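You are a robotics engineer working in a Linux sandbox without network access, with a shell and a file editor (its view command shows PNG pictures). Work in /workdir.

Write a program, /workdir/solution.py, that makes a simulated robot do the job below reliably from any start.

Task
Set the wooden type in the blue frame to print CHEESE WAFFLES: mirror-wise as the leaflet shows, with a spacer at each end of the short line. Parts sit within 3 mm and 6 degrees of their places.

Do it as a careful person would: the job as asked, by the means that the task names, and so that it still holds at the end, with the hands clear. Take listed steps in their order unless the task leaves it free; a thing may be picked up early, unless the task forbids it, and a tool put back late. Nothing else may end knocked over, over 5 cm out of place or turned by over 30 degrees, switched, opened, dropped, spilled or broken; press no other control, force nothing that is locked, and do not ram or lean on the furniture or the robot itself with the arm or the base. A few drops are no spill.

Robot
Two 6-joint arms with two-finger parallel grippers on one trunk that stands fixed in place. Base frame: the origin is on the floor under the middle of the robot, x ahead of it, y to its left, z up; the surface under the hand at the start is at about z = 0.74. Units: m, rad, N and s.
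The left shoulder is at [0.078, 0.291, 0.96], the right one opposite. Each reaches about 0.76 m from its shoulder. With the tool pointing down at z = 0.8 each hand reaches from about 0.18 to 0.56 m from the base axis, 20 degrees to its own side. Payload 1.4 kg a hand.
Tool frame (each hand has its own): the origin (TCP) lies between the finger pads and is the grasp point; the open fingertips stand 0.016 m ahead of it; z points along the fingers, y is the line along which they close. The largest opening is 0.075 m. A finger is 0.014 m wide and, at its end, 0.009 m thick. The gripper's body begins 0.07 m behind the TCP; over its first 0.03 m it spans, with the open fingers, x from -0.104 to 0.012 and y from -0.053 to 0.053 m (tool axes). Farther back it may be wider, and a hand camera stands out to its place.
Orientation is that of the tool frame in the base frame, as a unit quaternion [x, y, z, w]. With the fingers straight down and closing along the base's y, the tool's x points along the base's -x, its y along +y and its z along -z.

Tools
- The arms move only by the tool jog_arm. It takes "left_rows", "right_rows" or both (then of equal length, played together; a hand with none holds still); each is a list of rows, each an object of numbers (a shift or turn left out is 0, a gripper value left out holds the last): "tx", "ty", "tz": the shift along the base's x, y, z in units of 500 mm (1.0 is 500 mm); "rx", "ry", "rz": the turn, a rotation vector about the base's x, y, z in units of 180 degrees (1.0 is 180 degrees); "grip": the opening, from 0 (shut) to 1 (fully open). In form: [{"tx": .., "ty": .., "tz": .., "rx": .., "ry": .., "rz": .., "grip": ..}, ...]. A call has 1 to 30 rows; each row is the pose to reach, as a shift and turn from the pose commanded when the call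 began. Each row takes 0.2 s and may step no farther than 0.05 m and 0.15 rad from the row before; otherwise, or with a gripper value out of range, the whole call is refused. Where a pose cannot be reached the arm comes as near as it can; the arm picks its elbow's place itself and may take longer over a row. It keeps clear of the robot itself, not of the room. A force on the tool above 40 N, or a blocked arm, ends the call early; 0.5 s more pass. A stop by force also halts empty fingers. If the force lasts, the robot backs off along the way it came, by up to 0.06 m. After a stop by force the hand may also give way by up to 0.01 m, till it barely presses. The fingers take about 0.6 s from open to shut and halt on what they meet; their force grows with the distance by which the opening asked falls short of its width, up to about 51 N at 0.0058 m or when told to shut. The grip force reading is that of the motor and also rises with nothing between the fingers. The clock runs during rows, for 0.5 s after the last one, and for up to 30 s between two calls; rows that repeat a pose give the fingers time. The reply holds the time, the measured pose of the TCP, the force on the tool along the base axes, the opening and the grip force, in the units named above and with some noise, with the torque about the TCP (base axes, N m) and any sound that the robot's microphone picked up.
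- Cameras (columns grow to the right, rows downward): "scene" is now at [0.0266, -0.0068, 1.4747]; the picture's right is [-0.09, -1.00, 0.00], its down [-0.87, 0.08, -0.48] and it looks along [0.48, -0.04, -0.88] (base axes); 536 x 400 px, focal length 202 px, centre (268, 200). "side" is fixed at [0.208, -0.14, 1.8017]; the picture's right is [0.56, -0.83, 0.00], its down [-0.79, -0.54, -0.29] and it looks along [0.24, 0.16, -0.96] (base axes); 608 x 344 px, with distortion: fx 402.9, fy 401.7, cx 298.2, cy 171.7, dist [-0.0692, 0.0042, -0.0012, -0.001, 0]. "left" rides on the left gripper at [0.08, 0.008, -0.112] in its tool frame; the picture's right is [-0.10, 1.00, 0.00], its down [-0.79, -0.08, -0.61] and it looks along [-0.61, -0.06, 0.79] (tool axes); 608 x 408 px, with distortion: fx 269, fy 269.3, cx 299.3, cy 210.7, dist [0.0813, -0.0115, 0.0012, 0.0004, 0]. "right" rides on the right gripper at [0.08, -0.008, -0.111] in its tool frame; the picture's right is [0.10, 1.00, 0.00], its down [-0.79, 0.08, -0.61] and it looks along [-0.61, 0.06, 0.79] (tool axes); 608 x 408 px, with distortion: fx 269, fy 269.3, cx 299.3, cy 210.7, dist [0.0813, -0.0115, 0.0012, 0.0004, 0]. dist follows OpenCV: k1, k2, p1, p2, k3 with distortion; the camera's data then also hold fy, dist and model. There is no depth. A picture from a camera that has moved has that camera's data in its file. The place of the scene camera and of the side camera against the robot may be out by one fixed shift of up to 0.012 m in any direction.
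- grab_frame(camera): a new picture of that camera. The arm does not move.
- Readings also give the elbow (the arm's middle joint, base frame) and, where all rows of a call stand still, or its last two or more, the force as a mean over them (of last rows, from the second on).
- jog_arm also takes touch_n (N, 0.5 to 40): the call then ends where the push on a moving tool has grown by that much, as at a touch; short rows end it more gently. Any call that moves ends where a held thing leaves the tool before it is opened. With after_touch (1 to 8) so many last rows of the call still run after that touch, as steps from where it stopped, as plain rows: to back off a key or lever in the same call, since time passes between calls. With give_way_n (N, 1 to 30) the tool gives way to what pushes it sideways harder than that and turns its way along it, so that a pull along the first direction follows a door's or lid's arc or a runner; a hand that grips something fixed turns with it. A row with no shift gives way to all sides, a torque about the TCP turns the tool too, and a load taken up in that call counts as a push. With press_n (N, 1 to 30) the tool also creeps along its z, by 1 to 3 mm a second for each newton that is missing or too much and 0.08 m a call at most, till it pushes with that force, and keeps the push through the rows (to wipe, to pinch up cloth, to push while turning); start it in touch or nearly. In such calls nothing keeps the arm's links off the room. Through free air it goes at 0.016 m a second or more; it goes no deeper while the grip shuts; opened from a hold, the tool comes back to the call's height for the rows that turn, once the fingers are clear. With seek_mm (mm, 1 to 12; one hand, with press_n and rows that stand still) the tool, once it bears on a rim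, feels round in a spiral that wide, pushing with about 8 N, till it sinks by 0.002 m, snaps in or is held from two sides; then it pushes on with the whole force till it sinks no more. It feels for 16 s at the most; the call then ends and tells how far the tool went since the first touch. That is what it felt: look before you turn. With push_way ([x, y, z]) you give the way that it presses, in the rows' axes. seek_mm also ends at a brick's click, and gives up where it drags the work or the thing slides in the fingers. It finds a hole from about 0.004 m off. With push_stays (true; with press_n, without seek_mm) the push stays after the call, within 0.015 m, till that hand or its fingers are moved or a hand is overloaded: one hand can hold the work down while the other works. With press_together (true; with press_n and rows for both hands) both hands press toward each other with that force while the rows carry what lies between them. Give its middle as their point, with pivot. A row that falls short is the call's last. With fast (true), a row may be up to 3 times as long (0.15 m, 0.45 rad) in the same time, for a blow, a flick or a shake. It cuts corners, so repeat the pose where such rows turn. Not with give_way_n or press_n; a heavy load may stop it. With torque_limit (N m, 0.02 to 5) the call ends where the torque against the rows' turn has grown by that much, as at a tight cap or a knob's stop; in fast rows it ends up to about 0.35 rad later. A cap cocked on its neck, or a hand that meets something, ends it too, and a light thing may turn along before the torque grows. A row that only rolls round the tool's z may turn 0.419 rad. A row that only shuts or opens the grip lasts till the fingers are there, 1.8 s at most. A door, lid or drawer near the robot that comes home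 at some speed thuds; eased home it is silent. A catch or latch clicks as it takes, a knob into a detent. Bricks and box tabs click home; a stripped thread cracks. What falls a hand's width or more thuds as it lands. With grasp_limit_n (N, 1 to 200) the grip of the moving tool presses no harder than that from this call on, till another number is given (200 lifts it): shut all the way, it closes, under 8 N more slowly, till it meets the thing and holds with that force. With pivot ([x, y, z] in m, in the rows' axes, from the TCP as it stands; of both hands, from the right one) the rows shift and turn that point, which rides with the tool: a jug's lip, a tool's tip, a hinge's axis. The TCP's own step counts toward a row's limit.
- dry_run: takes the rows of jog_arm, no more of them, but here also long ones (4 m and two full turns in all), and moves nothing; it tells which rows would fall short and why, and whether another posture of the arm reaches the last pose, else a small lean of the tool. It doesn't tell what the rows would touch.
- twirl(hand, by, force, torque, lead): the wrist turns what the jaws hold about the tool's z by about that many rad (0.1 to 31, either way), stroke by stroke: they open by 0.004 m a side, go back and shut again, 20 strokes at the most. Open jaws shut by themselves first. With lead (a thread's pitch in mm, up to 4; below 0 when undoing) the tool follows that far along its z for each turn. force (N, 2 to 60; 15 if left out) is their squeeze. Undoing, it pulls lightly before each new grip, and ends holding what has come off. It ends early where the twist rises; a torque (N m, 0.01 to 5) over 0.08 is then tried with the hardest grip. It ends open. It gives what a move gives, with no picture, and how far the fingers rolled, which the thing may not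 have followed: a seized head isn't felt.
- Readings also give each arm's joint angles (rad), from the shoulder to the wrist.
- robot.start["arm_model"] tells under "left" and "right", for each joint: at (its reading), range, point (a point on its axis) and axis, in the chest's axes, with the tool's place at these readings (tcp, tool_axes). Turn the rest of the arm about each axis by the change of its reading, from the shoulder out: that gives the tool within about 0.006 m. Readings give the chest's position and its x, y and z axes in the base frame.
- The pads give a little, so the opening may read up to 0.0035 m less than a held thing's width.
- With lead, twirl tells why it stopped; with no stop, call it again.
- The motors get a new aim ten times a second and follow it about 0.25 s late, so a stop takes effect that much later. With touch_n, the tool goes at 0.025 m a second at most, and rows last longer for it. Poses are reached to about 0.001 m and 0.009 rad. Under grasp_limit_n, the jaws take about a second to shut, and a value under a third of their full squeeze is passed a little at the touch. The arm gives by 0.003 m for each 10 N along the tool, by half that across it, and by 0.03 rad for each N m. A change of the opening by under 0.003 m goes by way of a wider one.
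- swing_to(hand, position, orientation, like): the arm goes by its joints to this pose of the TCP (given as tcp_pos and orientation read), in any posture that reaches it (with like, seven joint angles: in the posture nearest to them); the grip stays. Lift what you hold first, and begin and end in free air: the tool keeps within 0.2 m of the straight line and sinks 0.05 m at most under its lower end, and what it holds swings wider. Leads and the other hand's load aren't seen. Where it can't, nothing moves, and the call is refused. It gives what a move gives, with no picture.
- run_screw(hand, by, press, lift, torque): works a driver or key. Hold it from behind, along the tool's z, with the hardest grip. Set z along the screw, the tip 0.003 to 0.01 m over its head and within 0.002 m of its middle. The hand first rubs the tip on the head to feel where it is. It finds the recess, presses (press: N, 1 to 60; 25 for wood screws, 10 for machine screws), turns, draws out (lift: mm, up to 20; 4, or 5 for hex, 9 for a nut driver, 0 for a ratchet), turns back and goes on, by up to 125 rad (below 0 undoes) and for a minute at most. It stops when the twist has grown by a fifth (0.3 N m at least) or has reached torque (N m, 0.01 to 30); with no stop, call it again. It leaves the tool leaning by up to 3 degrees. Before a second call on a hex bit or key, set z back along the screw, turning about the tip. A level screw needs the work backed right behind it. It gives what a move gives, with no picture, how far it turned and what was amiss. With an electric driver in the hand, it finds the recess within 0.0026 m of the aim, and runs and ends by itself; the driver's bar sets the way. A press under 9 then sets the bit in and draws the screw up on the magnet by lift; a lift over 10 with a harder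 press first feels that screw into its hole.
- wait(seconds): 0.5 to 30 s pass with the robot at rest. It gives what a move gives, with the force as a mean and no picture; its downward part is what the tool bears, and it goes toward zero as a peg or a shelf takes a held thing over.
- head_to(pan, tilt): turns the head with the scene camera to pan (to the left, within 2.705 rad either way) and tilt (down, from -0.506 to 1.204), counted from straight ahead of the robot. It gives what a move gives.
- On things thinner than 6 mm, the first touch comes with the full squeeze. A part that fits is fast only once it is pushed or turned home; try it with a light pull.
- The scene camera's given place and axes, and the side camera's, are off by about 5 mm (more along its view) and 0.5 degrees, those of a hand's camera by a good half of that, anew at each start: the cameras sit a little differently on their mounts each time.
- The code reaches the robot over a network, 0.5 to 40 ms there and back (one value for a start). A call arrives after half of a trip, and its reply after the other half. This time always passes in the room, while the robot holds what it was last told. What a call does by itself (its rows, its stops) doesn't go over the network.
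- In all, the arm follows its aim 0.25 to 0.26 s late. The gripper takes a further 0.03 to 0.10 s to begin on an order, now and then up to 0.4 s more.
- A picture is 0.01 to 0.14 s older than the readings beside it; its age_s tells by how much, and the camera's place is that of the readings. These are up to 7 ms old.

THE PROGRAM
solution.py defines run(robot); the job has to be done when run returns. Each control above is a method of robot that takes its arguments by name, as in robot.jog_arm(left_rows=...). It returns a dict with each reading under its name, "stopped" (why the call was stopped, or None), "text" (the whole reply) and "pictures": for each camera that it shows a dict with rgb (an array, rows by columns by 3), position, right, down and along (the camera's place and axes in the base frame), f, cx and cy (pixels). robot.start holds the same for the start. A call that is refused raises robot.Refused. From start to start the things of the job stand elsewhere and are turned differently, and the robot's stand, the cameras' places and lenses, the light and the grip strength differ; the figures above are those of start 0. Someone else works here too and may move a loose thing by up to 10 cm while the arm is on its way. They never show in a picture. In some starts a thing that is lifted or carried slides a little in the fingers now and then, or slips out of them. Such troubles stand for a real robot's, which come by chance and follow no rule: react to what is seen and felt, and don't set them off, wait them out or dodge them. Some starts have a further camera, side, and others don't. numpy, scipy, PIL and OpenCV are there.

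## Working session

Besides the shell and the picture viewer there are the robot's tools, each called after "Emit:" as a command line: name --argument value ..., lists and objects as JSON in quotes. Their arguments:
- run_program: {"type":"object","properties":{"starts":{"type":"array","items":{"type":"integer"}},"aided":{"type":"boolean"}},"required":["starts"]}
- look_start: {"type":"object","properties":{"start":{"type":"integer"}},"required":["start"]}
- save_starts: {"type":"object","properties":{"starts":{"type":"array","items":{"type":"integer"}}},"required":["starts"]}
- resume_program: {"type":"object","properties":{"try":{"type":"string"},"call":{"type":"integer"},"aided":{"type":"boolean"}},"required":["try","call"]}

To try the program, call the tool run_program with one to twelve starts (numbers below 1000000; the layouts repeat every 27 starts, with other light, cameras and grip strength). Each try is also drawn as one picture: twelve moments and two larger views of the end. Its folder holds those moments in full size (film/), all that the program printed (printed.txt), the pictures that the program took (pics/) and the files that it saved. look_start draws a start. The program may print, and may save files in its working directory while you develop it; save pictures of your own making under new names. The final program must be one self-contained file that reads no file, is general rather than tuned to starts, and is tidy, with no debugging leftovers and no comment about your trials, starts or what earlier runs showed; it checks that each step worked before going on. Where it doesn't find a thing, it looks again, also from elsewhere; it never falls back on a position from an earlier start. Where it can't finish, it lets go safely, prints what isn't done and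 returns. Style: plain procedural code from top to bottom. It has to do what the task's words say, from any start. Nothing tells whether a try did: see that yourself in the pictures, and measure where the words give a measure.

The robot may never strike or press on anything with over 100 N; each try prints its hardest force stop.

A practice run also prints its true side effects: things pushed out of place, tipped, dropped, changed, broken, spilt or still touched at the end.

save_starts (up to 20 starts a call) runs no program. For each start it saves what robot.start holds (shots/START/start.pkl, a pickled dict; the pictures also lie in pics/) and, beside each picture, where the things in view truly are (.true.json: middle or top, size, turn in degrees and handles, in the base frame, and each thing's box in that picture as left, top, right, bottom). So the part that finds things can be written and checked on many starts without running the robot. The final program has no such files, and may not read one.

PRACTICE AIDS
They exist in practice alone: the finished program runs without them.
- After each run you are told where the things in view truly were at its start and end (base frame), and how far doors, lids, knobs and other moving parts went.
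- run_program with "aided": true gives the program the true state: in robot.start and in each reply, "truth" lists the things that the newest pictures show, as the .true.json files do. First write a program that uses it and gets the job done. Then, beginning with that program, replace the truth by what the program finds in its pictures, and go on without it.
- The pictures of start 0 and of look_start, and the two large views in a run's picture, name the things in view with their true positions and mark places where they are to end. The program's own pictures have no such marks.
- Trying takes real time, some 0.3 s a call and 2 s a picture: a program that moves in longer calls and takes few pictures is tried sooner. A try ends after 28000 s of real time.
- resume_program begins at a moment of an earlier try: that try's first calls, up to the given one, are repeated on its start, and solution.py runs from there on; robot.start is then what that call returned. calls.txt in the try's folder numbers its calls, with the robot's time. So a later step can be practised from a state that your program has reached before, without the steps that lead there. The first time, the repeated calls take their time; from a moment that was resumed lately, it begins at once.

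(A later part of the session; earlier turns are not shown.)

```bash
cd /workdir; cat src/10_head.py src/20_arm.py src/30_room.py
```

```text
"""Sets wooden type in the blue frame so that it prints CHEESE WAFFLES.

Poses are 4x4 matrices in the base frame. A part's axes: x across its width, y to
the head of its letter, z up, with the origin in the middle of its underside. The
frame's axes: x along the slots, y to the head of the page, origin on its top face.
"""
import functools
import itertools

import cv2
import numpy as np
from scipy.optimize import least_squares
from scipy.spatial.transform import Rotation

# The lines in the leaflet's order. Each is set from right to left; '_' is a spacer.
LINES = (("_CHEESE_", 0.027), ("WAFFLES", -0.027))

# Heights of the table, a tray's floor and wall and the frame's top, and the sizes of things (m).
TABLE, TRAY, TRAY_WALL, RIM = 0.740, 0.745, 0.755, 0.762
FRAME_HALF, SLOT_HALF, SLOT_DEPTH = (0.0942, 0.058), (0.0783, 0.0145), 0.010
BLOCK, SPACER, RELIEF = (0.022, 0.028, 0.022), (0.011, 0.028, 0.020), 0.0014
LEAFLET_HALF = 0.21

# An arm's build, and for each joint its range, give and friction (rad) and its stiffness (N m / rad).
UPPER, FORE, BEND, WRIST, HAND, OFFSET = 0.264, 0.252, 0.2415, 0.074, 0.166, 0.044
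LOW = np.array([-2.5, -1.53, 0.45, -1.53, -1.53, -2.059])
HIGH = np.array([2.5, 2.05, 3.05, 1.53, 1.53, 2.059])
PARKED = np.array([0.0, -1.0, 2.0, 1.45, 0.0, 0.0])
BACKLASH = np.array([3.0, 1.5, 0.4, 1.2, 2.3, 1.3]) * 1e-3
FRICTION = np.array([[-7, -28, -17, -15, -16, -16], [7, 25, 14, 10, 15, 16]]) * 1e-3
SAG = np.array([0, 8, -16, 28, 0, 0]) * 1e-3
STIFFNESS = np.array([80, 80, 80, 10, 10, 10])
FULL_GAP, TIP = 0.075, 0.016
STILL = [(0, 0, 0, 0, 0, 0)]


# ---------------------------------------------------------------- geometry

def shift(x, y, z):
    pose = np.eye(4)
    pose[:3, 3] = x, y, z
    return pose


def turn(axis, angle):
    pose = np.zeros(np.shape(angle) + (4, 4)) + np.eye(4)
    i, j = (axis + 1) % 3, (axis + 2) % 3
    pose[..., i, i] = pose[..., j, j] = np.cos(angle)
    pose[..., j, i], pose[..., i, j] = np.sin(angle), -np.sin(angle)
    return pose


def twist(six):
    pose = shift(*six[:3])
    pose[:3, :3] = cv2.Rodrigues(np.array(six[3:], float))[0]
    return pose


def untwist(pose):
    return np.r_[pose[:3, 3], Rotation.from_matrix(pose[:3, :3]).as_rotvec()]


def inv(pose):
    return np.linalg.inv(pose)


def apply(pose, points):
    return np.asarray(points, float) @ pose[:3, :3].T + pose[:3, 3]


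def step(to, start):
    """Shift and rotation vector, in base axes, that lead from one pose to another."""
    spin = Rotation.from_matrix(to[:3, :3] @ start[:3, :3].T).as_rotvec()
    return np.r_[to[:3, 3] - start[:3, 3], spin]


def blend(start, to, share):
    change = step(to, start) * share
    pose = twist(np.r_[0, 0, 0, change[3:]]) @ start
    pose[:3, 3] = start[:3, 3] + change[:3]
    return pose


def heading(pose):
    return np.arctan2(pose[1, 0], pose[0, 0])


def level(x, y, z, yaw):
    return shift(x, y, z) @ turn(2, yaw)


def levelled(pose, z):
    return level(*pose[:2, 3], z, heading(pose))


def apart(a, b):
    return np.linalg.norm(a[:2, 3] - b[:2, 3])


def outside(pose, half, points):
    """How far points lie outside a level rectangle; below zero inside it."""
    return (np.abs(apply(inv(pose), points)[..., :2]) - half).max(-1)


def pointing_down(yaw, pitch=0.0, roll=0.0):
    return turn(2, yaw) @ np.diag([-1.0, 1, -1, 1]) @ turn(1, pitch) @ turn(0, roll)


# ---------------------------------------------------------------- the arms

def forward(side, q):
    """The tool's pose at these link angles; side is 1 for the left arm and -1 for the right."""
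    q = np.moveaxis(q, -1, 0)
    return (shift(0.06, 0.3 * side, 0.96) @ turn(2, q[0]) @ shift(0.02, 0, 0) @ turn(1, q[1])
            @ shift(0, 0, UPPER) @ turn(1, q[2] - BEND) @ shift(0, 0, FORE) @ turn(1, q[3] + BEND)
            @ shift(0, 0, WRIST) @ turn(0, q[4]) @ shift(0, 0, HAND) @ turn(2, q[5])
            @ shift(OFFSET, 0, 0))


def inverse(side, poses):
    """The link angles, elbow up, that bring the tool to poses."""
    x, z = poses[..., :3, 0], poses[..., :3, 2]
    wrist = poses[..., :3, 3] - OFFSET * x - HAND * z - (0.06, 0.3 * side, 0.96)
    slew = np.arctan2(wrist[..., 1], wrist[..., 0])
    c, s = np.cos(slew), np.sin(slew)
    lean = np.arcsin(np.clip(s * z[..., 0] - c * z[..., 1], -1, 1))
    dip = np.arctan2(c * z[..., 0] + s * z[..., 1], z[..., 2]) % (2 * np.pi)
    out = np.hypot(wrist[..., 0], wrist[..., 1]) - 0.02 - WRIST * np.sin(dip)
    up = wrist[..., 2] - WRIST * np.cos(dip)
    elbow = np.arccos(np.clip((out**2 + up**2 - UPPER**2 - FORE**2) / (2 * UPPER * FORE), -1, 1))
    shoulder = np.arctan2(out, up) - np.arctan2(FORE * np.sin(elbow), UPPER + FORE * np.cos(elbow))
    along, across = c * x[..., 0] + s * x[..., 1], c * x[..., 1] - s * x[..., 0]
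    roll = np.arctan2(
        np.sin(lean) * (along * np.sin(dip) + x[..., 2] * np.cos(dip)) + across * np.cos(lean),
        along * np.cos(dip) - x[..., 2] * np.sin(dip))
    return np.stack([slew, shoulder, elbow + BEND, dip - shoulder - elbow - BEND, lean, roll], -1)


def motor_angles(reply, name, side):
    a = reply[name + "_joint angles"]
    return np.array([-side * a[0], a[1], a[3], a[4], -side * (a[5] - np.pi / 2), -side * a[6]])


def make_arm(robot, name, side):
    mount = (shift(0.0801, 0.0079 * side, -0.1113) @ turn(1, -0.6565) @ turn(0, 0.06 * side)
             @ turn(2, np.pi / 2 + 0.082 * side))
    return dict(name=name, side=side, mount=mount, offset=np.zeros(6), sag=SAG.copy(),
                lead=FRICTION.copy(), play=np.zeros(6), command=None, gap=FULL_GAP, squeeze=0.0,
                motors=motor_angles(robot.start, name, side), parked=False)


def bias(arm, q):
    """How far the links stand from their motors' readings: fixed offsets, and sag under weight."""
    upper = q[..., 1]
    fore = upper + q[..., 2] - BEND
    dip = upper + q[..., 2] + q[..., 3]
    load = [0 * dip, np.sin(upper), np.sin(fore), np.sin(dip), np.sin(q[..., 4]) * np.cos(dip), 0 * dip]
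    return arm["offset"] + arm["sag"] * np.stack(load, -1)


def links(arm):
    return arm["motors"] + arm["play"] + bias(arm, arm["motors"])


def tool_pose(arm):
    return forward(arm["side"], links(arm))


def joint_room(arm, q):
    motors = q - bias(arm, q)
    return np.minimum(np.minimum(motors - LOW, HIGH - motors).min(-1), q[..., 2] - LOW[2] + 0.05)


def take_readings(arm, reply):
    motors = motor_angles(reply, arm["name"], arm["side"])
    arm["play"] = np.clip(arm["play"] - (motors - arm["motors"]), -BACKLASH, BACKLASH)
    arm.update(motors=motors, gap=reply[arm["name"] + "_finger_gap"], squeeze=reply[arm["name"] + "_grasp_force"])


def jog(robot, arm, changes, gap=None, **options):
    """Plays rows, given as shifts and turns from the commanded pose; False if they were stopped or fell short."""
    scaled = np.array(changes) / (0.5, 0.5, 0.5, np.pi, np.pi, np.pi)
    rows = [dict(zip(("tx", "ty", "tz", "rx", "ry", "rz"), row)) for row in scaled.tolist()]
    if gap is not None:
        rows = [dict(row, grip=min(1.0, gap / FULL_GAP)) for row in rows]
    try:
        reply = robot.jog_arm(**{arm["name"] + "_rows": rows}, **options)
    except robot.Refused:
        return False
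    take_readings(arm, reply)
    note("SHORT", *[v for k, v in reply.items() if "out of reach" in k]) if any("out of reach" in k for k in reply) else 0
    return not (reply["stopped"] or any("out of reach" in key for key in reply))


def swing(robot, arm, motors):
    """A move to an absolute pose, after which the commanded pose is known."""
    pose = forward(arm["side"], np.clip(motors, LOW + 0.02, HIGH - 0.02))
    quaternion = Rotation.from_matrix(pose[:3, :3]).as_quat()
    try:
        reply = robot.swing_to(hand=arm["name"], position=pose[:3, 3].tolist(), orientation=quaternion.tolist())
    except robot.Refused:
        arm["command"] = forward(arm["side"], arm["motors"])
        return
    take_readings(arm, reply)
    arm["command"] = forward(arm["side"], arm["motors"]) if reply["stopped"] else pose


def regain(robot, arm):
    """After a move that was cut short: rise into free air and take both arms in hand again."""
    lift = np.clip(RIM + 0.075 - tool_pose(arm)[2, 3], 0, 0.07)
    jog(robot, arm, [(0, 0, lift * k / 4, 0, 0, 0) for k in (1, 2, 3, 4, 4)])
    for each in (arm["other"], arm):
        swing(robot, each, each["motors"])
    jog(robot, arm, STILL)


def follow(robot, arm, path, gap=None, touching=False):
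    """Runs through link angles, one set a row. Each motor is led ahead by its joint's friction
    and backlash; the lead is learnt from where the free moves come to rest."""
    side, start = arm["side"], links(arm)
    path = np.array(path)
    still = np.abs(path - start).max(0) < 0.0012
    way, poses = np.sign(path[-1] - start), []
    for before, q in zip(np.r_[[start], path], path):
        way = np.where(np.abs(q - before) > 3e-4, np.sign(q - before), way)
        moving = q - bias(arm, q) + way * BACKLASH + np.where(way > 0, arm["lead"][1], arm["lead"][0])
        aim = np.clip(np.where(still, arm["motors"] + arm["lead"].mean(0), moving), LOW + 0.004, HIGH - 0.004)
        poses.append(forward(side, aim))
    poses.append(poses[-1])
    arm["parked"], done = False, True
    for first in range(0, len(poses), 30):
        batch = poses[first:first + 30]
        strides = np.array([step(b, a) for a, b in zip([arm["command"]] + batch, batch)])
        fast = (np.linalg.norm(strides.reshape(-1, 2, 3), axis=2) > (0.048, 0.145)).any()
        done = jog(robot, arm, [step(pose, arm["command"]) for pose in batch], gap, fast=bool(fast))
        arm["command"] = batch[-1]
        if not done:
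            break
    if not done or (np.abs(step(forward(side, path[-1]), tool_pose(arm))) > (0.035,) * 3 + (0.15,) * 3).any():
        regain(robot, arm)
        return False
    if not touching and path[-1, 1] > PARKED[1] + 0.3 and np.abs(aim - arm["motors"]).max() < 0.07:
        for j in np.flatnonzero((path[-1] - path[max(0, len(path) - 6)]) * way > 0.008):
            lead = arm["lead"][int(way[j] > 0)]
            lead[j] += 0.4 * np.clip(aim[j] - arm["motors"][j] - lead[j], -0.02, 0.02)
    return True


def eased(rows):
    return (1 - np.cos(np.pi * np.arange(1, rows + 1) / rows)) / 2


def straight(arm, start, to, pace=0.015):
    """Link angles along a straight line of the tool."""
    change = step(to, start)
    rows = int(max(np.linalg.norm(change[:3]) / pace, np.linalg.norm(change[3:]) / (4.5 * pace))) + 2
    return list(inverse(arm["side"], np.array([blend(start, to, share) for share in eased(rows)])))


def go_straight(robot, arm, to, gap=None, touching=False, pace=0.015):
    return follow(robot, arm, straight(arm, tool_pose(arm), to, pace), gap, touching)


def relax(robot, arm):
    """Takes back the aim to where the arm stands, so that it neither presses nor creeps."""
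    return follow(robot, arm, [links(arm)], touching=True)


def pushing(arm, pose, force):
    """The aim at which the soft arm, when something holds it at a pose, pushes there with a force."""
    side, q = arm["side"], inverse(arm["side"], pose)
    tips = np.array([apply(forward(side, q + nudge), (0, 0, TIP)) for nudge in np.eye(7, 6, -1) * 1e-5])
    return forward(side, q + (tips[1:] - tips[0]) / 1e-5 @ force / STIFFNESS)


def set_gap(robot, arm, gap):
    if not jog(robot, arm, STILL, gap):
        regain(robot, arm)


# ---------------------------------------------------------------- keeping clear

# Balls (x, y, z, radius) in the tool frame that enclose the camera, the gripper's body and the wrist.
HAND_BALLS = np.array(
    [(0.085, y, -0.122, 0.028) for y in (-0.012, 0.012)] + [(0.04, 0, -0.13, 0.03)]
    + [(x, y, -0.087, 0.02) for x in (-0.087, -0.046, -0.005) for y in (-0.045, 0, 0.045)]
    + [(-0.044, 0, z, 0.042) for z in (-0.13, -0.18, -0.24)] + [(-0.03, 0, -0.045, 0.025)])


def ball_centres(poses):
    return HAND_BALLS[:, :3] @ np.swapaxes(poses[..., :3, :3], -1, -2) + poses[..., None, :3, 3]


def plate_gap(poses):
    """How far the hand and its fingers stay from the plate that carries the arms."""
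    x, y, z = np.moveaxis(ball_centres(poses), -1, 0)
    gaps = np.maximum.reduce([x - np.interp(np.abs(y), (0.15, 0.25), (0.18, 0.155)), np.abs(y) - 0.42, z - 0.91])
    fingers = np.maximum(poses[..., 0, 3] - 0.2, np.abs(poses[..., 2, 3] - 0.87) - 0.07)
    return np.minimum((gaps - HAND_BALLS[:, 3] - 0.012 * (HAND_BALLS[:, 3] > 0.04)).min(-1), fingers)


def held_off(poses):
    """Raised poses of the tool, moved out from the plate where they are close to it."""
    poses = np.array(poses)
    poses[..., 0, 3] = np.maximum(poses[..., 0, 3], 0.235)
    return poses


def clearance(job, arm, poses):
    """The least distance of the hand, at each of these poses, from what stands in the room. The robot keeps
    clear of itself by its motors' readings, so the plate also counts as seen from those."""
    at, q = ball_centres(poses), inverse(arm["side"], poses)
    x, y, z = np.moveaxis(at, -1, 0)
    behind, along, _ = np.moveaxis(apply(inv(job["leaflet"]), at), -1, 0)
    leaflet = np.maximum.reduce([0.34 * (z - TABLE) - 0.94 * behind, np.abs(along) - LEAFLET_HALF - 0.02,
                                 z - TABLE - 0.32])
    other_hand = np.maximum.reduce([x - 0.24, y * arm["side"] + 0.22, 1.03 - z])
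    roller = np.maximum(job["left"] - y, z - TABLE - 0.08)
    gaps = [z - TRAY - 0.005, y - job["wall"], leaflet, other_hand, roller, job["left"] + 0.14 - y]
    low = z.min() < RIM + 0.06
    for pose, reach in standing(job) if low else ():
        gaps.append(np.maximum(np.hypot(x - pose[0, 3], y - pose[1, 3]) - reach, z - RIM - 0.013))
    plate = np.minimum(plate_gap(poses) + 0.006, plate_gap(forward(arm["side"], q - bias(arm, q))))
    return np.minimum((np.minimum.reduce(gaps) - HAND_BALLS[:, 3]).min(-1), plate)


def standing(job):
    """What stands on the table, as upright cylinders."""
    halves = [(job["frame"] @ shift(x, 0, 0), 0.075) for x in (-0.045, 0.045)]
    return halves + [(part["pose"], 0.02) for part in job["parts"]]


def allowed(job, arm, poses, margin=0.006, room=0.05):
    q = inverse(arm["side"], poses)
    return (joint_room(arm, q) > room) & (clearance(job, arm, poses) > margin)


def sweep(arm, start, to):
    """A joint-space path that is raised wherever the tool would dip under its two ends."""
    side = arm["side"]
    first, last = forward(side, start), forward(side, to)
    rows = int(max(np.linalg.norm(step(last, first)[:3]) / 0.04, np.abs(to - start).max() / 0.16)) + 3
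    path = []
    for share in eased(rows):
        q = start + (to - start) * share
        dip = min(first[2, 3], last[2, 3]) - forward(side, q)[2, 3]
        raised = inverse(side, shift(0, 0, max(dip, 0)) @ forward(side, q))
        path.append(raised if joint_room(arm, raised) > 0.02 else q)
    return path


def route(job, arm, to):
    """The most direct path through free air to these link angles."""
    start, routes = links(arm), []
    middle = (start + to) / 2
    drawn_in = [np.r_[q[0], -0.05, 1.6, 1.35, 0, q[5]] for q in (start, middle, to)]
    for stops in ([], drawn_in[1:2], drawn_in[::2]):
        ends = [start] + stops + [to]
        path = [q for a, b in zip(ends, ends[1:]) for q in sweep(arm, a, b)]
        poses = forward(arm["side"], [start] + path)
        gaps = clearance(job, arm, poses)
        worst = min(gaps.min() - min(gaps[0], gaps[-1], 0.015),
                    poses[:, 2, 3].min() - min(poses[0, 2, 3], poses[-1, 2, 3]))
        routes.append((min(worst + 0.005, 0), -len(routes), path))
    return max(routes)[2]


def go(robot, job, arm, pose, gap=None):
    """Takes a hand through free air to a pose; the other arm is parked first."""
    park(robot, job, arm["other"])
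    return follow(robot, arm, route(job, arm, inverse(arm["side"], pose)), gap)


def park(robot, job, arm):
    for _ in range(3):
        if not arm["parked"]:
            arm["parked"] = follow(robot, arm, route(job, arm, PARKED + bias(arm, PARKED)))
    arm["parked"] = True
```

```bash
cd /workdir; cat src/60_parts.py
```

```text
# ---------------------------------------------------------------- the type

def arc(x, y, wide, tall, first, last, pieces):
    return [(x + wide * np.cos(a), y + tall * np.sin(a)) for a in np.radians(np.linspace(first, last, pieces + 1))]


# The middle lines of the letters' strokes (mm), as they print. O, P and U are spare type.
GLYPHS = {
    "A": [[(-7.1, -9.2), (-0.8, 9.2)], [(0.8, 9.2), (7.1, -9.2)], [(-4, -4.6), (4, -4.6)]],
    "C": [arc(0.7, 0, 6.7, 9.4, 45, 315, 12)],
    "E": [[(5.5, 9.4), (-5.5, 9.4), (-5.5, -9.4), (5.5, -9.4)], [(-5.5, 0), (3.1, 0)]],
    "F": [[(5.5, 9.4), (-5.5, 9.4), (-5.5, -9.4)], [(-5.5, 0), (3.1, 0)]],
    "H": [[(-5.8, 9.4), (-5.8, -9.4)], [(5.8, 9.4), (5.8, -9.4)], [(-5.8, 0), (5.8, 0)]],
    "L": [[(-5.5, 9.4), (-5.5, -9.4), (5.5, -9.4)]],
    "O": [arc(0, 0, 6.7, 9.4, 0, 360, 16)],
    "P": [[(-5.5, -9.4), (-5.5, 9.4)] + arc(0.6, 4.2, 5.2, 5.2, 90, -90, 7) + [(-5.5, -1)]],
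    "S": [arc(0, 4.8, 5.3, 4.6, 35, 255, 7) + arc(0, -4.8, 5.3, 4.6, 75, -145, 7)],
    "U": [[(-6, 9.4)] + arc(0, -3, 6, 6.4, 180, 360, 7) + [(6, 9.4)]],
    "W": [[(-7.8, 9.2), (-4.3, -9.2)], [(-3.9, -9.2), (0, 7), (3.9, -9.2)], [(4.3, -9.2), (7.8, 9.2)]],
}
EITHER_WAY = "HS_"
FACES = [(1, 3, 7, 5), (0, 2, 6, 4), (2, 3, 7, 6), (0, 1, 5, 4), (4, 5, 7, 6), (0, 1, 3, 2)]
NORMALS = np.array([(1, 0, 0), (-1, 0, 0), (0, 1, 0), (0, -1, 0), (0, 0, 1), (0, 0, -1)])
FINE = 4


def make_shape(size, lines):
    """A part's corners, and its mirrored letter as a set of prisms."""
    corners = np.array([(x, y, z) for z in (0, 1) for y in (-0.5, 0.5) for x in (-0.5, 0.5)]) * size
    prisms, stretch = [], 1.17
    for line in lines:
        points = np.array(line) * (-1e-3, 1e-3 / stretch)
            along = (b - a) / np.linalg.norm(b - a) * 0.00165
            across, cap = along[::-1] * (-1, 1), along * (1 if np.linalg.norm(b - a) > 0.005 else 0.3)
            quad = np.array([a - cap + across, b + cap + across, b + cap - across, a - cap - across]) * (1, stretch)
            prisms.append([(x, y, z) for z in (size[2], size[2] + RELIEF) for x, y in quad])
    return dict(size=size, height=size[2] + RELIEF * len(lines[:1]), corners=corners,
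                letter=np.array(prisms).reshape(-1, 8, 3))


SHAPES = {"_": make_shape(SPACER, []), **{kind: make_shape(BLOCK, lines) for kind, lines in GLYPHS.items()}}


def blot(polygons, yaw):
    """Polygons, turned by yaw, drawn on a 37 x 37 grid of millimetres."""
    image = np.zeros((37 * FINE, 37 * FINE), np.float32)
    for polygon in polygons:
        at = (apply(turn(2, yaw), polygon)[:, :2] * 1000 + 18.5) * FINE - 0.5
        cv2.fillConvexPoly(image, np.round(at * 16).astype(np.int32), 1, shift=4)
    return cv2.resize(image, (37, 37), interpolation=cv2.INTER_AREA)


YAWS = np.radians(np.arange(0, 360, 6))


def box_masks(x, y, wide, tall):
    """A rectangle (mm) at every yaw, as weights that take the mean over it."""
    corners = (rectangle((wide / 2, tall / 2), y, 1)[:4] + (x, 0, 0)) / 1000
    masks = np.array([blot([corners], yaw).ravel() for yaw in YAWS])
    return masks / masks.sum(1, keepdims=True)


FACE = box_masks(0, 0, 19.5, 25)
INK = np.array([[blur(blot(SHAPES[kind]["letter"][:, 4:], yaw), 0.7).ravel() for yaw in YAWS] for kind in GLYPHS])
INK_MEAN = (INK * FACE).sum(-1, keepdims=True)
INK_FILTERS = (INK_MEAN - INK) * FACE / np.sqrt(((INK - INK_MEAN)**2 * FACE).sum(-1, keepdims=True))
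SPACER_FACE = plane(np.linspace(-0.003, 0.003, 3), np.linspace(-0.011, 0.011, 8), SPACER[2]).reshape(-1, 3)
SPACER_TOP = box_masks(0, 0, 7.5, 24)[:30]
SPACER_STEPS = np.array(
    [box_masks(3.3 * s, 0, 2, 22) - box_masks(7.7 * s, 0, 2, 22) for s in (1, -1)]
    + [box_masks(0, 11.6 * s, 7, 2) - box_masks(0, 16.4 * s, 7, 2) for s in (1, -1)]
    + [box_masks(7.7 * s, 0, 2, 22) - box_masks(12 * s, 0, 2, 22) for s in (1, -1)])[:, :30]


def woody(rgb):
    return (warmth(rgb) > 0.04) & (rgb[..., 1] > 0.68 * rgb[..., 0]) & (rgb[..., 0] > 55)


def patches_at(image, likely):
    """The 37 x 37 patches around every other likely pixel, in batches."""
    chequer = np.indices(likely.shape).sum(0) % 2 == 0
    rows, columns = np.nonzero((likely & chequer)[18:-18, 18:-18])
    windows = np.lib.stride_tricks.sliding_window_view(np.ascontiguousarray(image), (37, 37))
    for first in range(0, len(rows), 2000):
        r, c = rows[first:first + 2000], columns[first:first + 2000]
        yield r + 18, c + 18, windows[r, c].reshape(len(r), -1)


def letter_hits(view, usable, least=0.81):
    """Dark letters on wood, in a view from above with a pixel to the millimetre."""
    hits, likely = [], usable & (cv2.blur(np.float32(woody(view)), (19, 19)) > 0.2)
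    for rows, columns, patches in patches_at(view[..., 0], likely):
        deviation = np.sqrt(np.maximum(patches**2 @ FACE.T - (patches @ FACE.T)**2, 0) + 60)
        scores = (patches @ INK_FILTERS.reshape(-1, 37 * 37).T).reshape(len(rows), -1, len(YAWS)) / deviation[:, None]
        for i in np.flatnonzero(scores.max((1, 2)) > least):
            kind, yaw = np.unravel_index(scores[i].argmax(), scores[i].shape)
            colours = view[rows[i] - 18:rows[i] + 19, columns[i] - 18:columns[i] + 19].reshape(-1, 3)
            ink = np.average(colours, 0, FACE[yaw] * (INK[kind, yaw] > 0.7))
            wood = np.average(colours, 0, FACE[yaw] * (INK[kind, yaw] < 0.1))
            # A tray's corner looks much like an L, but its wood is less yellow.
            yellow = warmth(wood[[1, 1, 2]]) > np.interp(scores[i].max(), (0.86, 0.9), (0.075, 0.02))
            if woody(wood) and yellow and ink[0] < 0.75 * wood[0]:
                hits.append((scores[i].max(), list(GLYPHS)[kind], columns[i], rows[i], YAWS[yaw]))
    return hits


def spacer_hits(view, usable):
    """A spacer's top is an even, grey or white rectangle, brighter than what borders it on all four sides."""
    bright, hits = np.log(view[..., 0] + 0.3 * view[..., 2] + 20), []
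    ridge = cv2.morphologyEx(blur(bright, 1.5), cv2.MORPH_TOPHAT, np.ones((19, 19), np.uint8))
    plain = (np.abs(warmth(blur(view, 2))) < 0.11) & (view[..., 0] > 95)
    for rows, columns, patches in patches_at(bright, usable & plain & (cv2.erode(ridge, np.ones((5, 5))) > 0.04)):
        steps = (patches @ SPACER_STEPS.reshape(-1, 37 * 37).T).reshape(len(rows), 6, -1)
        steps = np.minimum(steps[:, :4].min(1), 1.5 * (steps[:, :2] - steps[:, 4:]).min(1))
        uneven = np.sqrt(np.maximum(patches**2 @ SPACER_TOP.T - (patches @ SPACER_TOP.T)**2, 0))
        scores = steps / (np.abs(steps) + uneven + 0.015)
        hits += [(scores[i].max(), "_", columns[i], rows[i], YAWS[scores[i].argmax()])
                 for i in np.flatnonzero(scores.max(1) > 0.62)]
    return hits


def read_parts(job, pic, centre, half):
    """The loose, upright parts that a picture shows around a centre."""
    xs, ys = (np.arange(c - h, c + h, 0.001) for c, h in zip(centre, half))
    points = plane(xs, ys, RIM + 0.002)
    where, eye = project(pic, points), pic["pose"][:3, 3]
    view = sample(pic["rgb"], where)
    usable = (cv2.blur(sample(pic["free"], where), (25, 25)) > 0.96) & on_table(job, points)
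    usable &= np.hypot(*np.meshgrid(xs - eye[0], ys - eye[1])) < max(1.25 * (eye[2] - RIM), 0.17)
    usable &= outside(job["frame"], FRAME_HALF, points) > 0.003
    against_table = on_table(job, eye + (points - eye) * (eye[2] - TABLE) / (eye[2] - RIM))
    hits, parts = sorted(spacer_hits(view, usable & against_table)) + sorted(letter_hits(view, usable)), []
    for score, kind, column, row, yaw in hits[::-1]:
        top = points[row, column]
        if all(np.linalg.norm(top - part["top"]) > 0.021 for part in parts):
            doubt = np.interp(score, (0.66, 0.7, 0.85), (15, 0.6, 0))
            parts.append(dict(kind=kind, score=score, doubt=doubt, top=top, yaw=yaw))
    for part in parts:
        floor = floor_under(job, part["top"])
        ray = part.pop("top") - eye
        top = eye + ray * (floor + SHAPES[part["kind"]]["height"] - eye[2]) / ray[2]
        part["pose"] = level(top[0], top[1], floor, part.pop("yaw"))
    return parts


def floor_under(job, point):
    return TRAY if any(outside(*tray, point) < -0.002 for tray in job["trays"]) else TABLE


def draw(pic, shape, pose, box):
    """Numbers the part's faces, its letter's flanks and its letter's top, FINE times finer than the picture."""
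    left, top, width, height = box
    labels = np.zeros((height * FINE, width * FINE), np.uint8)
    corners, prisms = (np.round(((pixels(pic, apply(pose, shape[key])) - (left, top) + 0.5) * FINE - 0.5) * 16)
                       .astype(np.int32) for key in ("corners", "letter"))
    eye = inv(pose)[:3, 3]
    for index, face in enumerate(FACES):
        if (eye - shape["corners"][face[0]]) @ NORMALS[index] > 0:
            cv2.fillConvexPoly(labels, corners[list(face)], index + 1, shift=4)
    if eye[2] > shape["size"][2]:
        for prism in prisms:
            cv2.fillConvexPoly(labels, cv2.convexHull(prism), 7, shift=4)
        for prism in prisms:
            cv2.fillConvexPoly(labels, prism[4:], 8, shift=4)
    return labels


def shrink(image, sigma):
    return blur(cv2.resize(image, None, fx=1 / FINE, fy=1 / FINE, interpolation=cv2.INTER_AREA), sigma)


def compare(pic, shape, pose, soft):
    """Colours a drawing of the part from the picture, and tells what the drawing leaves unexplained."""
    at, pad = pixels(pic, apply(pose, shape["corners"])), int(8 + 3 * soft)
    low = np.maximum(np.floor(at.min(0)).astype(int) - pad, 0)
    high = np.minimum(np.ceil(at.max(0)).astype(int) + pad, pic["free"].shape[::-1])
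    if (high - low).min() < 2 * pad or (high - low).max() > 260:
        return None
    box, cut = (*low, *(high - low)), np.s_[low[1]:high[1], low[0]:high[0]]
    image, sigma = blur(pic["rgb"][cut], max(soft, 0.1)), np.hypot(soft, 0.6)
    labels = draw(pic, shape, pose, box)
    shown = 1 + np.flatnonzero(np.bincount(labels.ravel())[1:] > 20)
    if not len(shown):
        return None
    cover = np.stack([shrink(np.float32(labels == label), sigma) for label in shown], -1)
    inside = cover.sum(-1)
    if (inside * pic["free"][cut]).sum() < 0.4 * inside.sum():
        return None
    around = np.float32(blur(inside, 1 + soft / 2) < 0.03) + np.float32(1e-6)
    ground = blur(image * around[..., None], 2.5 + soft) / blur(around, 2.5 + soft)[..., None]
    weight = ((blur(inside, 1) > 0.03) * pic["free"][cut]).ravel()
    flat = cover.reshape(inside.size, -1)
    slopes = [(flat * (ramp[:, None] - ramp @ flat / flat.sum(0)))[:, shown < 7]
              for ramp in np.indices(inside.shape).reshape(2, -1) / 30]
    basis, target = np.hstack([flat] + slopes), (image - ground * (1 - inside)[..., None]).reshape(-1, 3)
    damping = np.diag(np.r_[np.full(len(shown), 0.01), np.full(basis.shape[1] - len(shown), 0.5)])
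    colours = np.linalg.solve((basis.T * weight) @ basis + damping, (basis.T * weight) @ target)
    palette = np.zeros((256, 1, 4), np.float32)
    palette[shown, 0] = np.c_[colours[:len(shown)], np.ones(len(shown))]

    def paint(other):
        painted = shrink(cv2.LUT(cv2.merge([draw(pic, shape, other, box)] * 4), palette), sigma)
        return (painted[..., :3] + ground * (1 - painted[..., 3:])).reshape(-1, 3)

    return dict(miss=target - basis @ colours, weight=weight, paint=paint, palette=palette[:9, 0, :3],
                bare=(image - ground).reshape(-1, 3))


def fit_part(pic, kind, guess, spread, softs=(2, 1.2, 0.6, 0, 0)):
    """Moves a part from a guessed pose till its drawing matches the picture. The spread says how far
    it may be off, along and about its own axes."""
    shape, x, spread = SHAPES[kind], np.zeros(6), np.array(spread)
    top = shift(0, 0, shape["size"][2])
    start = inv(pic["pose"]) @ guess @ top
    nudges = np.diag(np.repeat((0.002, 0.1), 3) * start[2, 3])
    for soft in softs:
        match = compare(pic, shape, start @ twist(x) @ inv(top), soft)
        if match is None:
            return None
        slopes = np.stack([(match["paint"](start @ twist(x + nudge) @ inv(top))
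                            - match["paint"](start @ twist(x - nudge) @ inv(top))) / (2 * nudge.sum())
                           for nudge in nudges], -1)
        error, weight = (match["miss"]**2).sum(1), match["weight"]
        noise = 6 * max(np.median(error[weight > 0]), 12)
        weighted = (slopes * (weight / (noise + error) / (1 + soft**2))[:, None, None]).reshape(-1, 6)
        information = weighted.T @ slopes.reshape(-1, 6) + np.diag(spread**-2.0)
        x = x + np.linalg.solve(information, weighted.T @ match["miss"].ravel() - x / spread**2)
    explained = 1 - error @ weight / ((match["bare"]**2).sum(1) @ weight + 1)
    return dict(pose=pic["pose"] @ start @ twist(x) @ inv(top), explained=explained, palette=match["palette"])


def metal_share(pic, points):
    """The share of each set of points, along the last axis but one, that shows as bare metal."""
    colours = sample(pic["rgb"], project(pic, points))
    return ((np.abs(warmth(colours) - 0.03) < 0.13) & (colours[..., 1] > 45)).mean(-1)


def match_spacer(pic, expected):
    """The pose near an expected one at which a spacer's metal top and visible edges show best, and how well."""
    corners, eye = SHAPES["_"]["corners"], (inv(expected) @ pic["pose"])[:3, 3]
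    towards = [(eye - corners[face[0]]) @ normal / np.linalg.norm(eye) for face, normal in zip(FACES, NORMALS)]
    pairs = sorted({tuple(sorted(pair)) for face, share in zip(FACES, towards) if share > 0.25
                    for pair in zip(face, face[1:] + face[:1])})
    points = np.array([np.linspace(corners[a], corners[b], 10)[1:-1] for a, b in pairs])
    on_top = np.array([a >= 4 for a, _ in pairs])
    bright = blur(np.log(pic["rgb"].mean(2) + 20), 0.7)
    slopes = np.dstack(np.gradient(bright)[::-1]) * pic["free"][..., None]
    span, best = np.arange(-0.012, 0.0121, 0.0005), (0, expected)
    shifts = plane(span, span, 0).reshape(-1, 1, 3)
    for yaw in np.arange(-0.32, 0.321, 0.04):
        at = project(pic, apply(expected, shifts[:, None] + apply(turn(2, yaw), points)))
        along = at[len(at) // 2, :, -1] - at[len(at) // 2, :, 0]
        length = np.linalg.norm(along, axis=1)
        across, weights = along[:, ::-1] * (1, -1) / length[:, None], length**0.5 * (0.5 + 0.5 * on_top)
        steps = np.abs((sample(slopes, at.reshape(len(at), -1, 2)).reshape(at.shape).mean(2) * across).sum(-1))
        scores = np.exp(np.log(steps / (steps + 0.02) + 0.05) @ weights / weights.sum())
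        scores *= metal_share(pic, apply(expected, shifts + apply(turn(2, yaw), SPACER_FACE)))**2
        if scores.max() > best[0]:
            best = scores.max(), expected @ level(*shifts[scores.argmax(), 0], yaw)
    return best


def pinpoint(pic, kind, expected):
    """Measures a part that should stand within a centimetre of a pose; None if it does not show there."""
    if kind == "_":
        score, pose = match_spacer(pic, shift(0, 0, -0.002) @ expected)
        note("  pinpoint", round(score, 2), (step(pose, expected)[[0, 1, 2, 5]] * 1e3).round())
        return pose if score > 0.62 else None
    span, hits = np.arange(-32, 33) / 1000, []
    for z in (-0.006, 0, 0.005):
        view = sample(pic["rgb"], project(pic, apply(expected, plane(span, span, SHAPES[kind]["height"] + z))))
        hits += [hit + (z,) for hit in letter_hits(view, np.ones(view.shape[:2], bool), 0.72)]
    if not hits or max(hits)[1] != kind:
        return None
    _, _, column, row, yaw, z = max(hits)
    yaw = max(yaw + np.array(ways_round(kind)), key=np.cos)
    guess = expected @ level(span[column], span[row], z, yaw)
    fit = fit_part(pic, kind, guess, (0.004, 0.004, 0.003, 0.005, 0.005, 0.1))
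    note("  pinpoint", fit and round(fit["explained"], 2), fit and (step(fit["pose"], expected)[[0, 1, 2, 5]] * 1e3).round())
    if fit is None or fit["explained"] < 0.6:
        return None
    bevel = 0.007 * (pic["pose"] - fit["pose"])[:3, 3]
    return level(*fit["pose"][:3, 3] + bevel, heading(fit["pose"]))


def hide(pic, kind, pose):
    """A copy of the picture with a part masked out."""
    cover = np.zeros(pic["free"].shape, np.uint8)
    corners = project(pic, apply(pose, SHAPES[kind]["corners"] * (1, 1, 1.07)))
    cv2.fillConvexPoly(cover, cv2.convexHull(corners.astype(np.int32)), 1)
    return dict(pic, free=pic["free"] * (1 - cv2.dilate(cover, np.ones((5, 5), np.uint8))))
```

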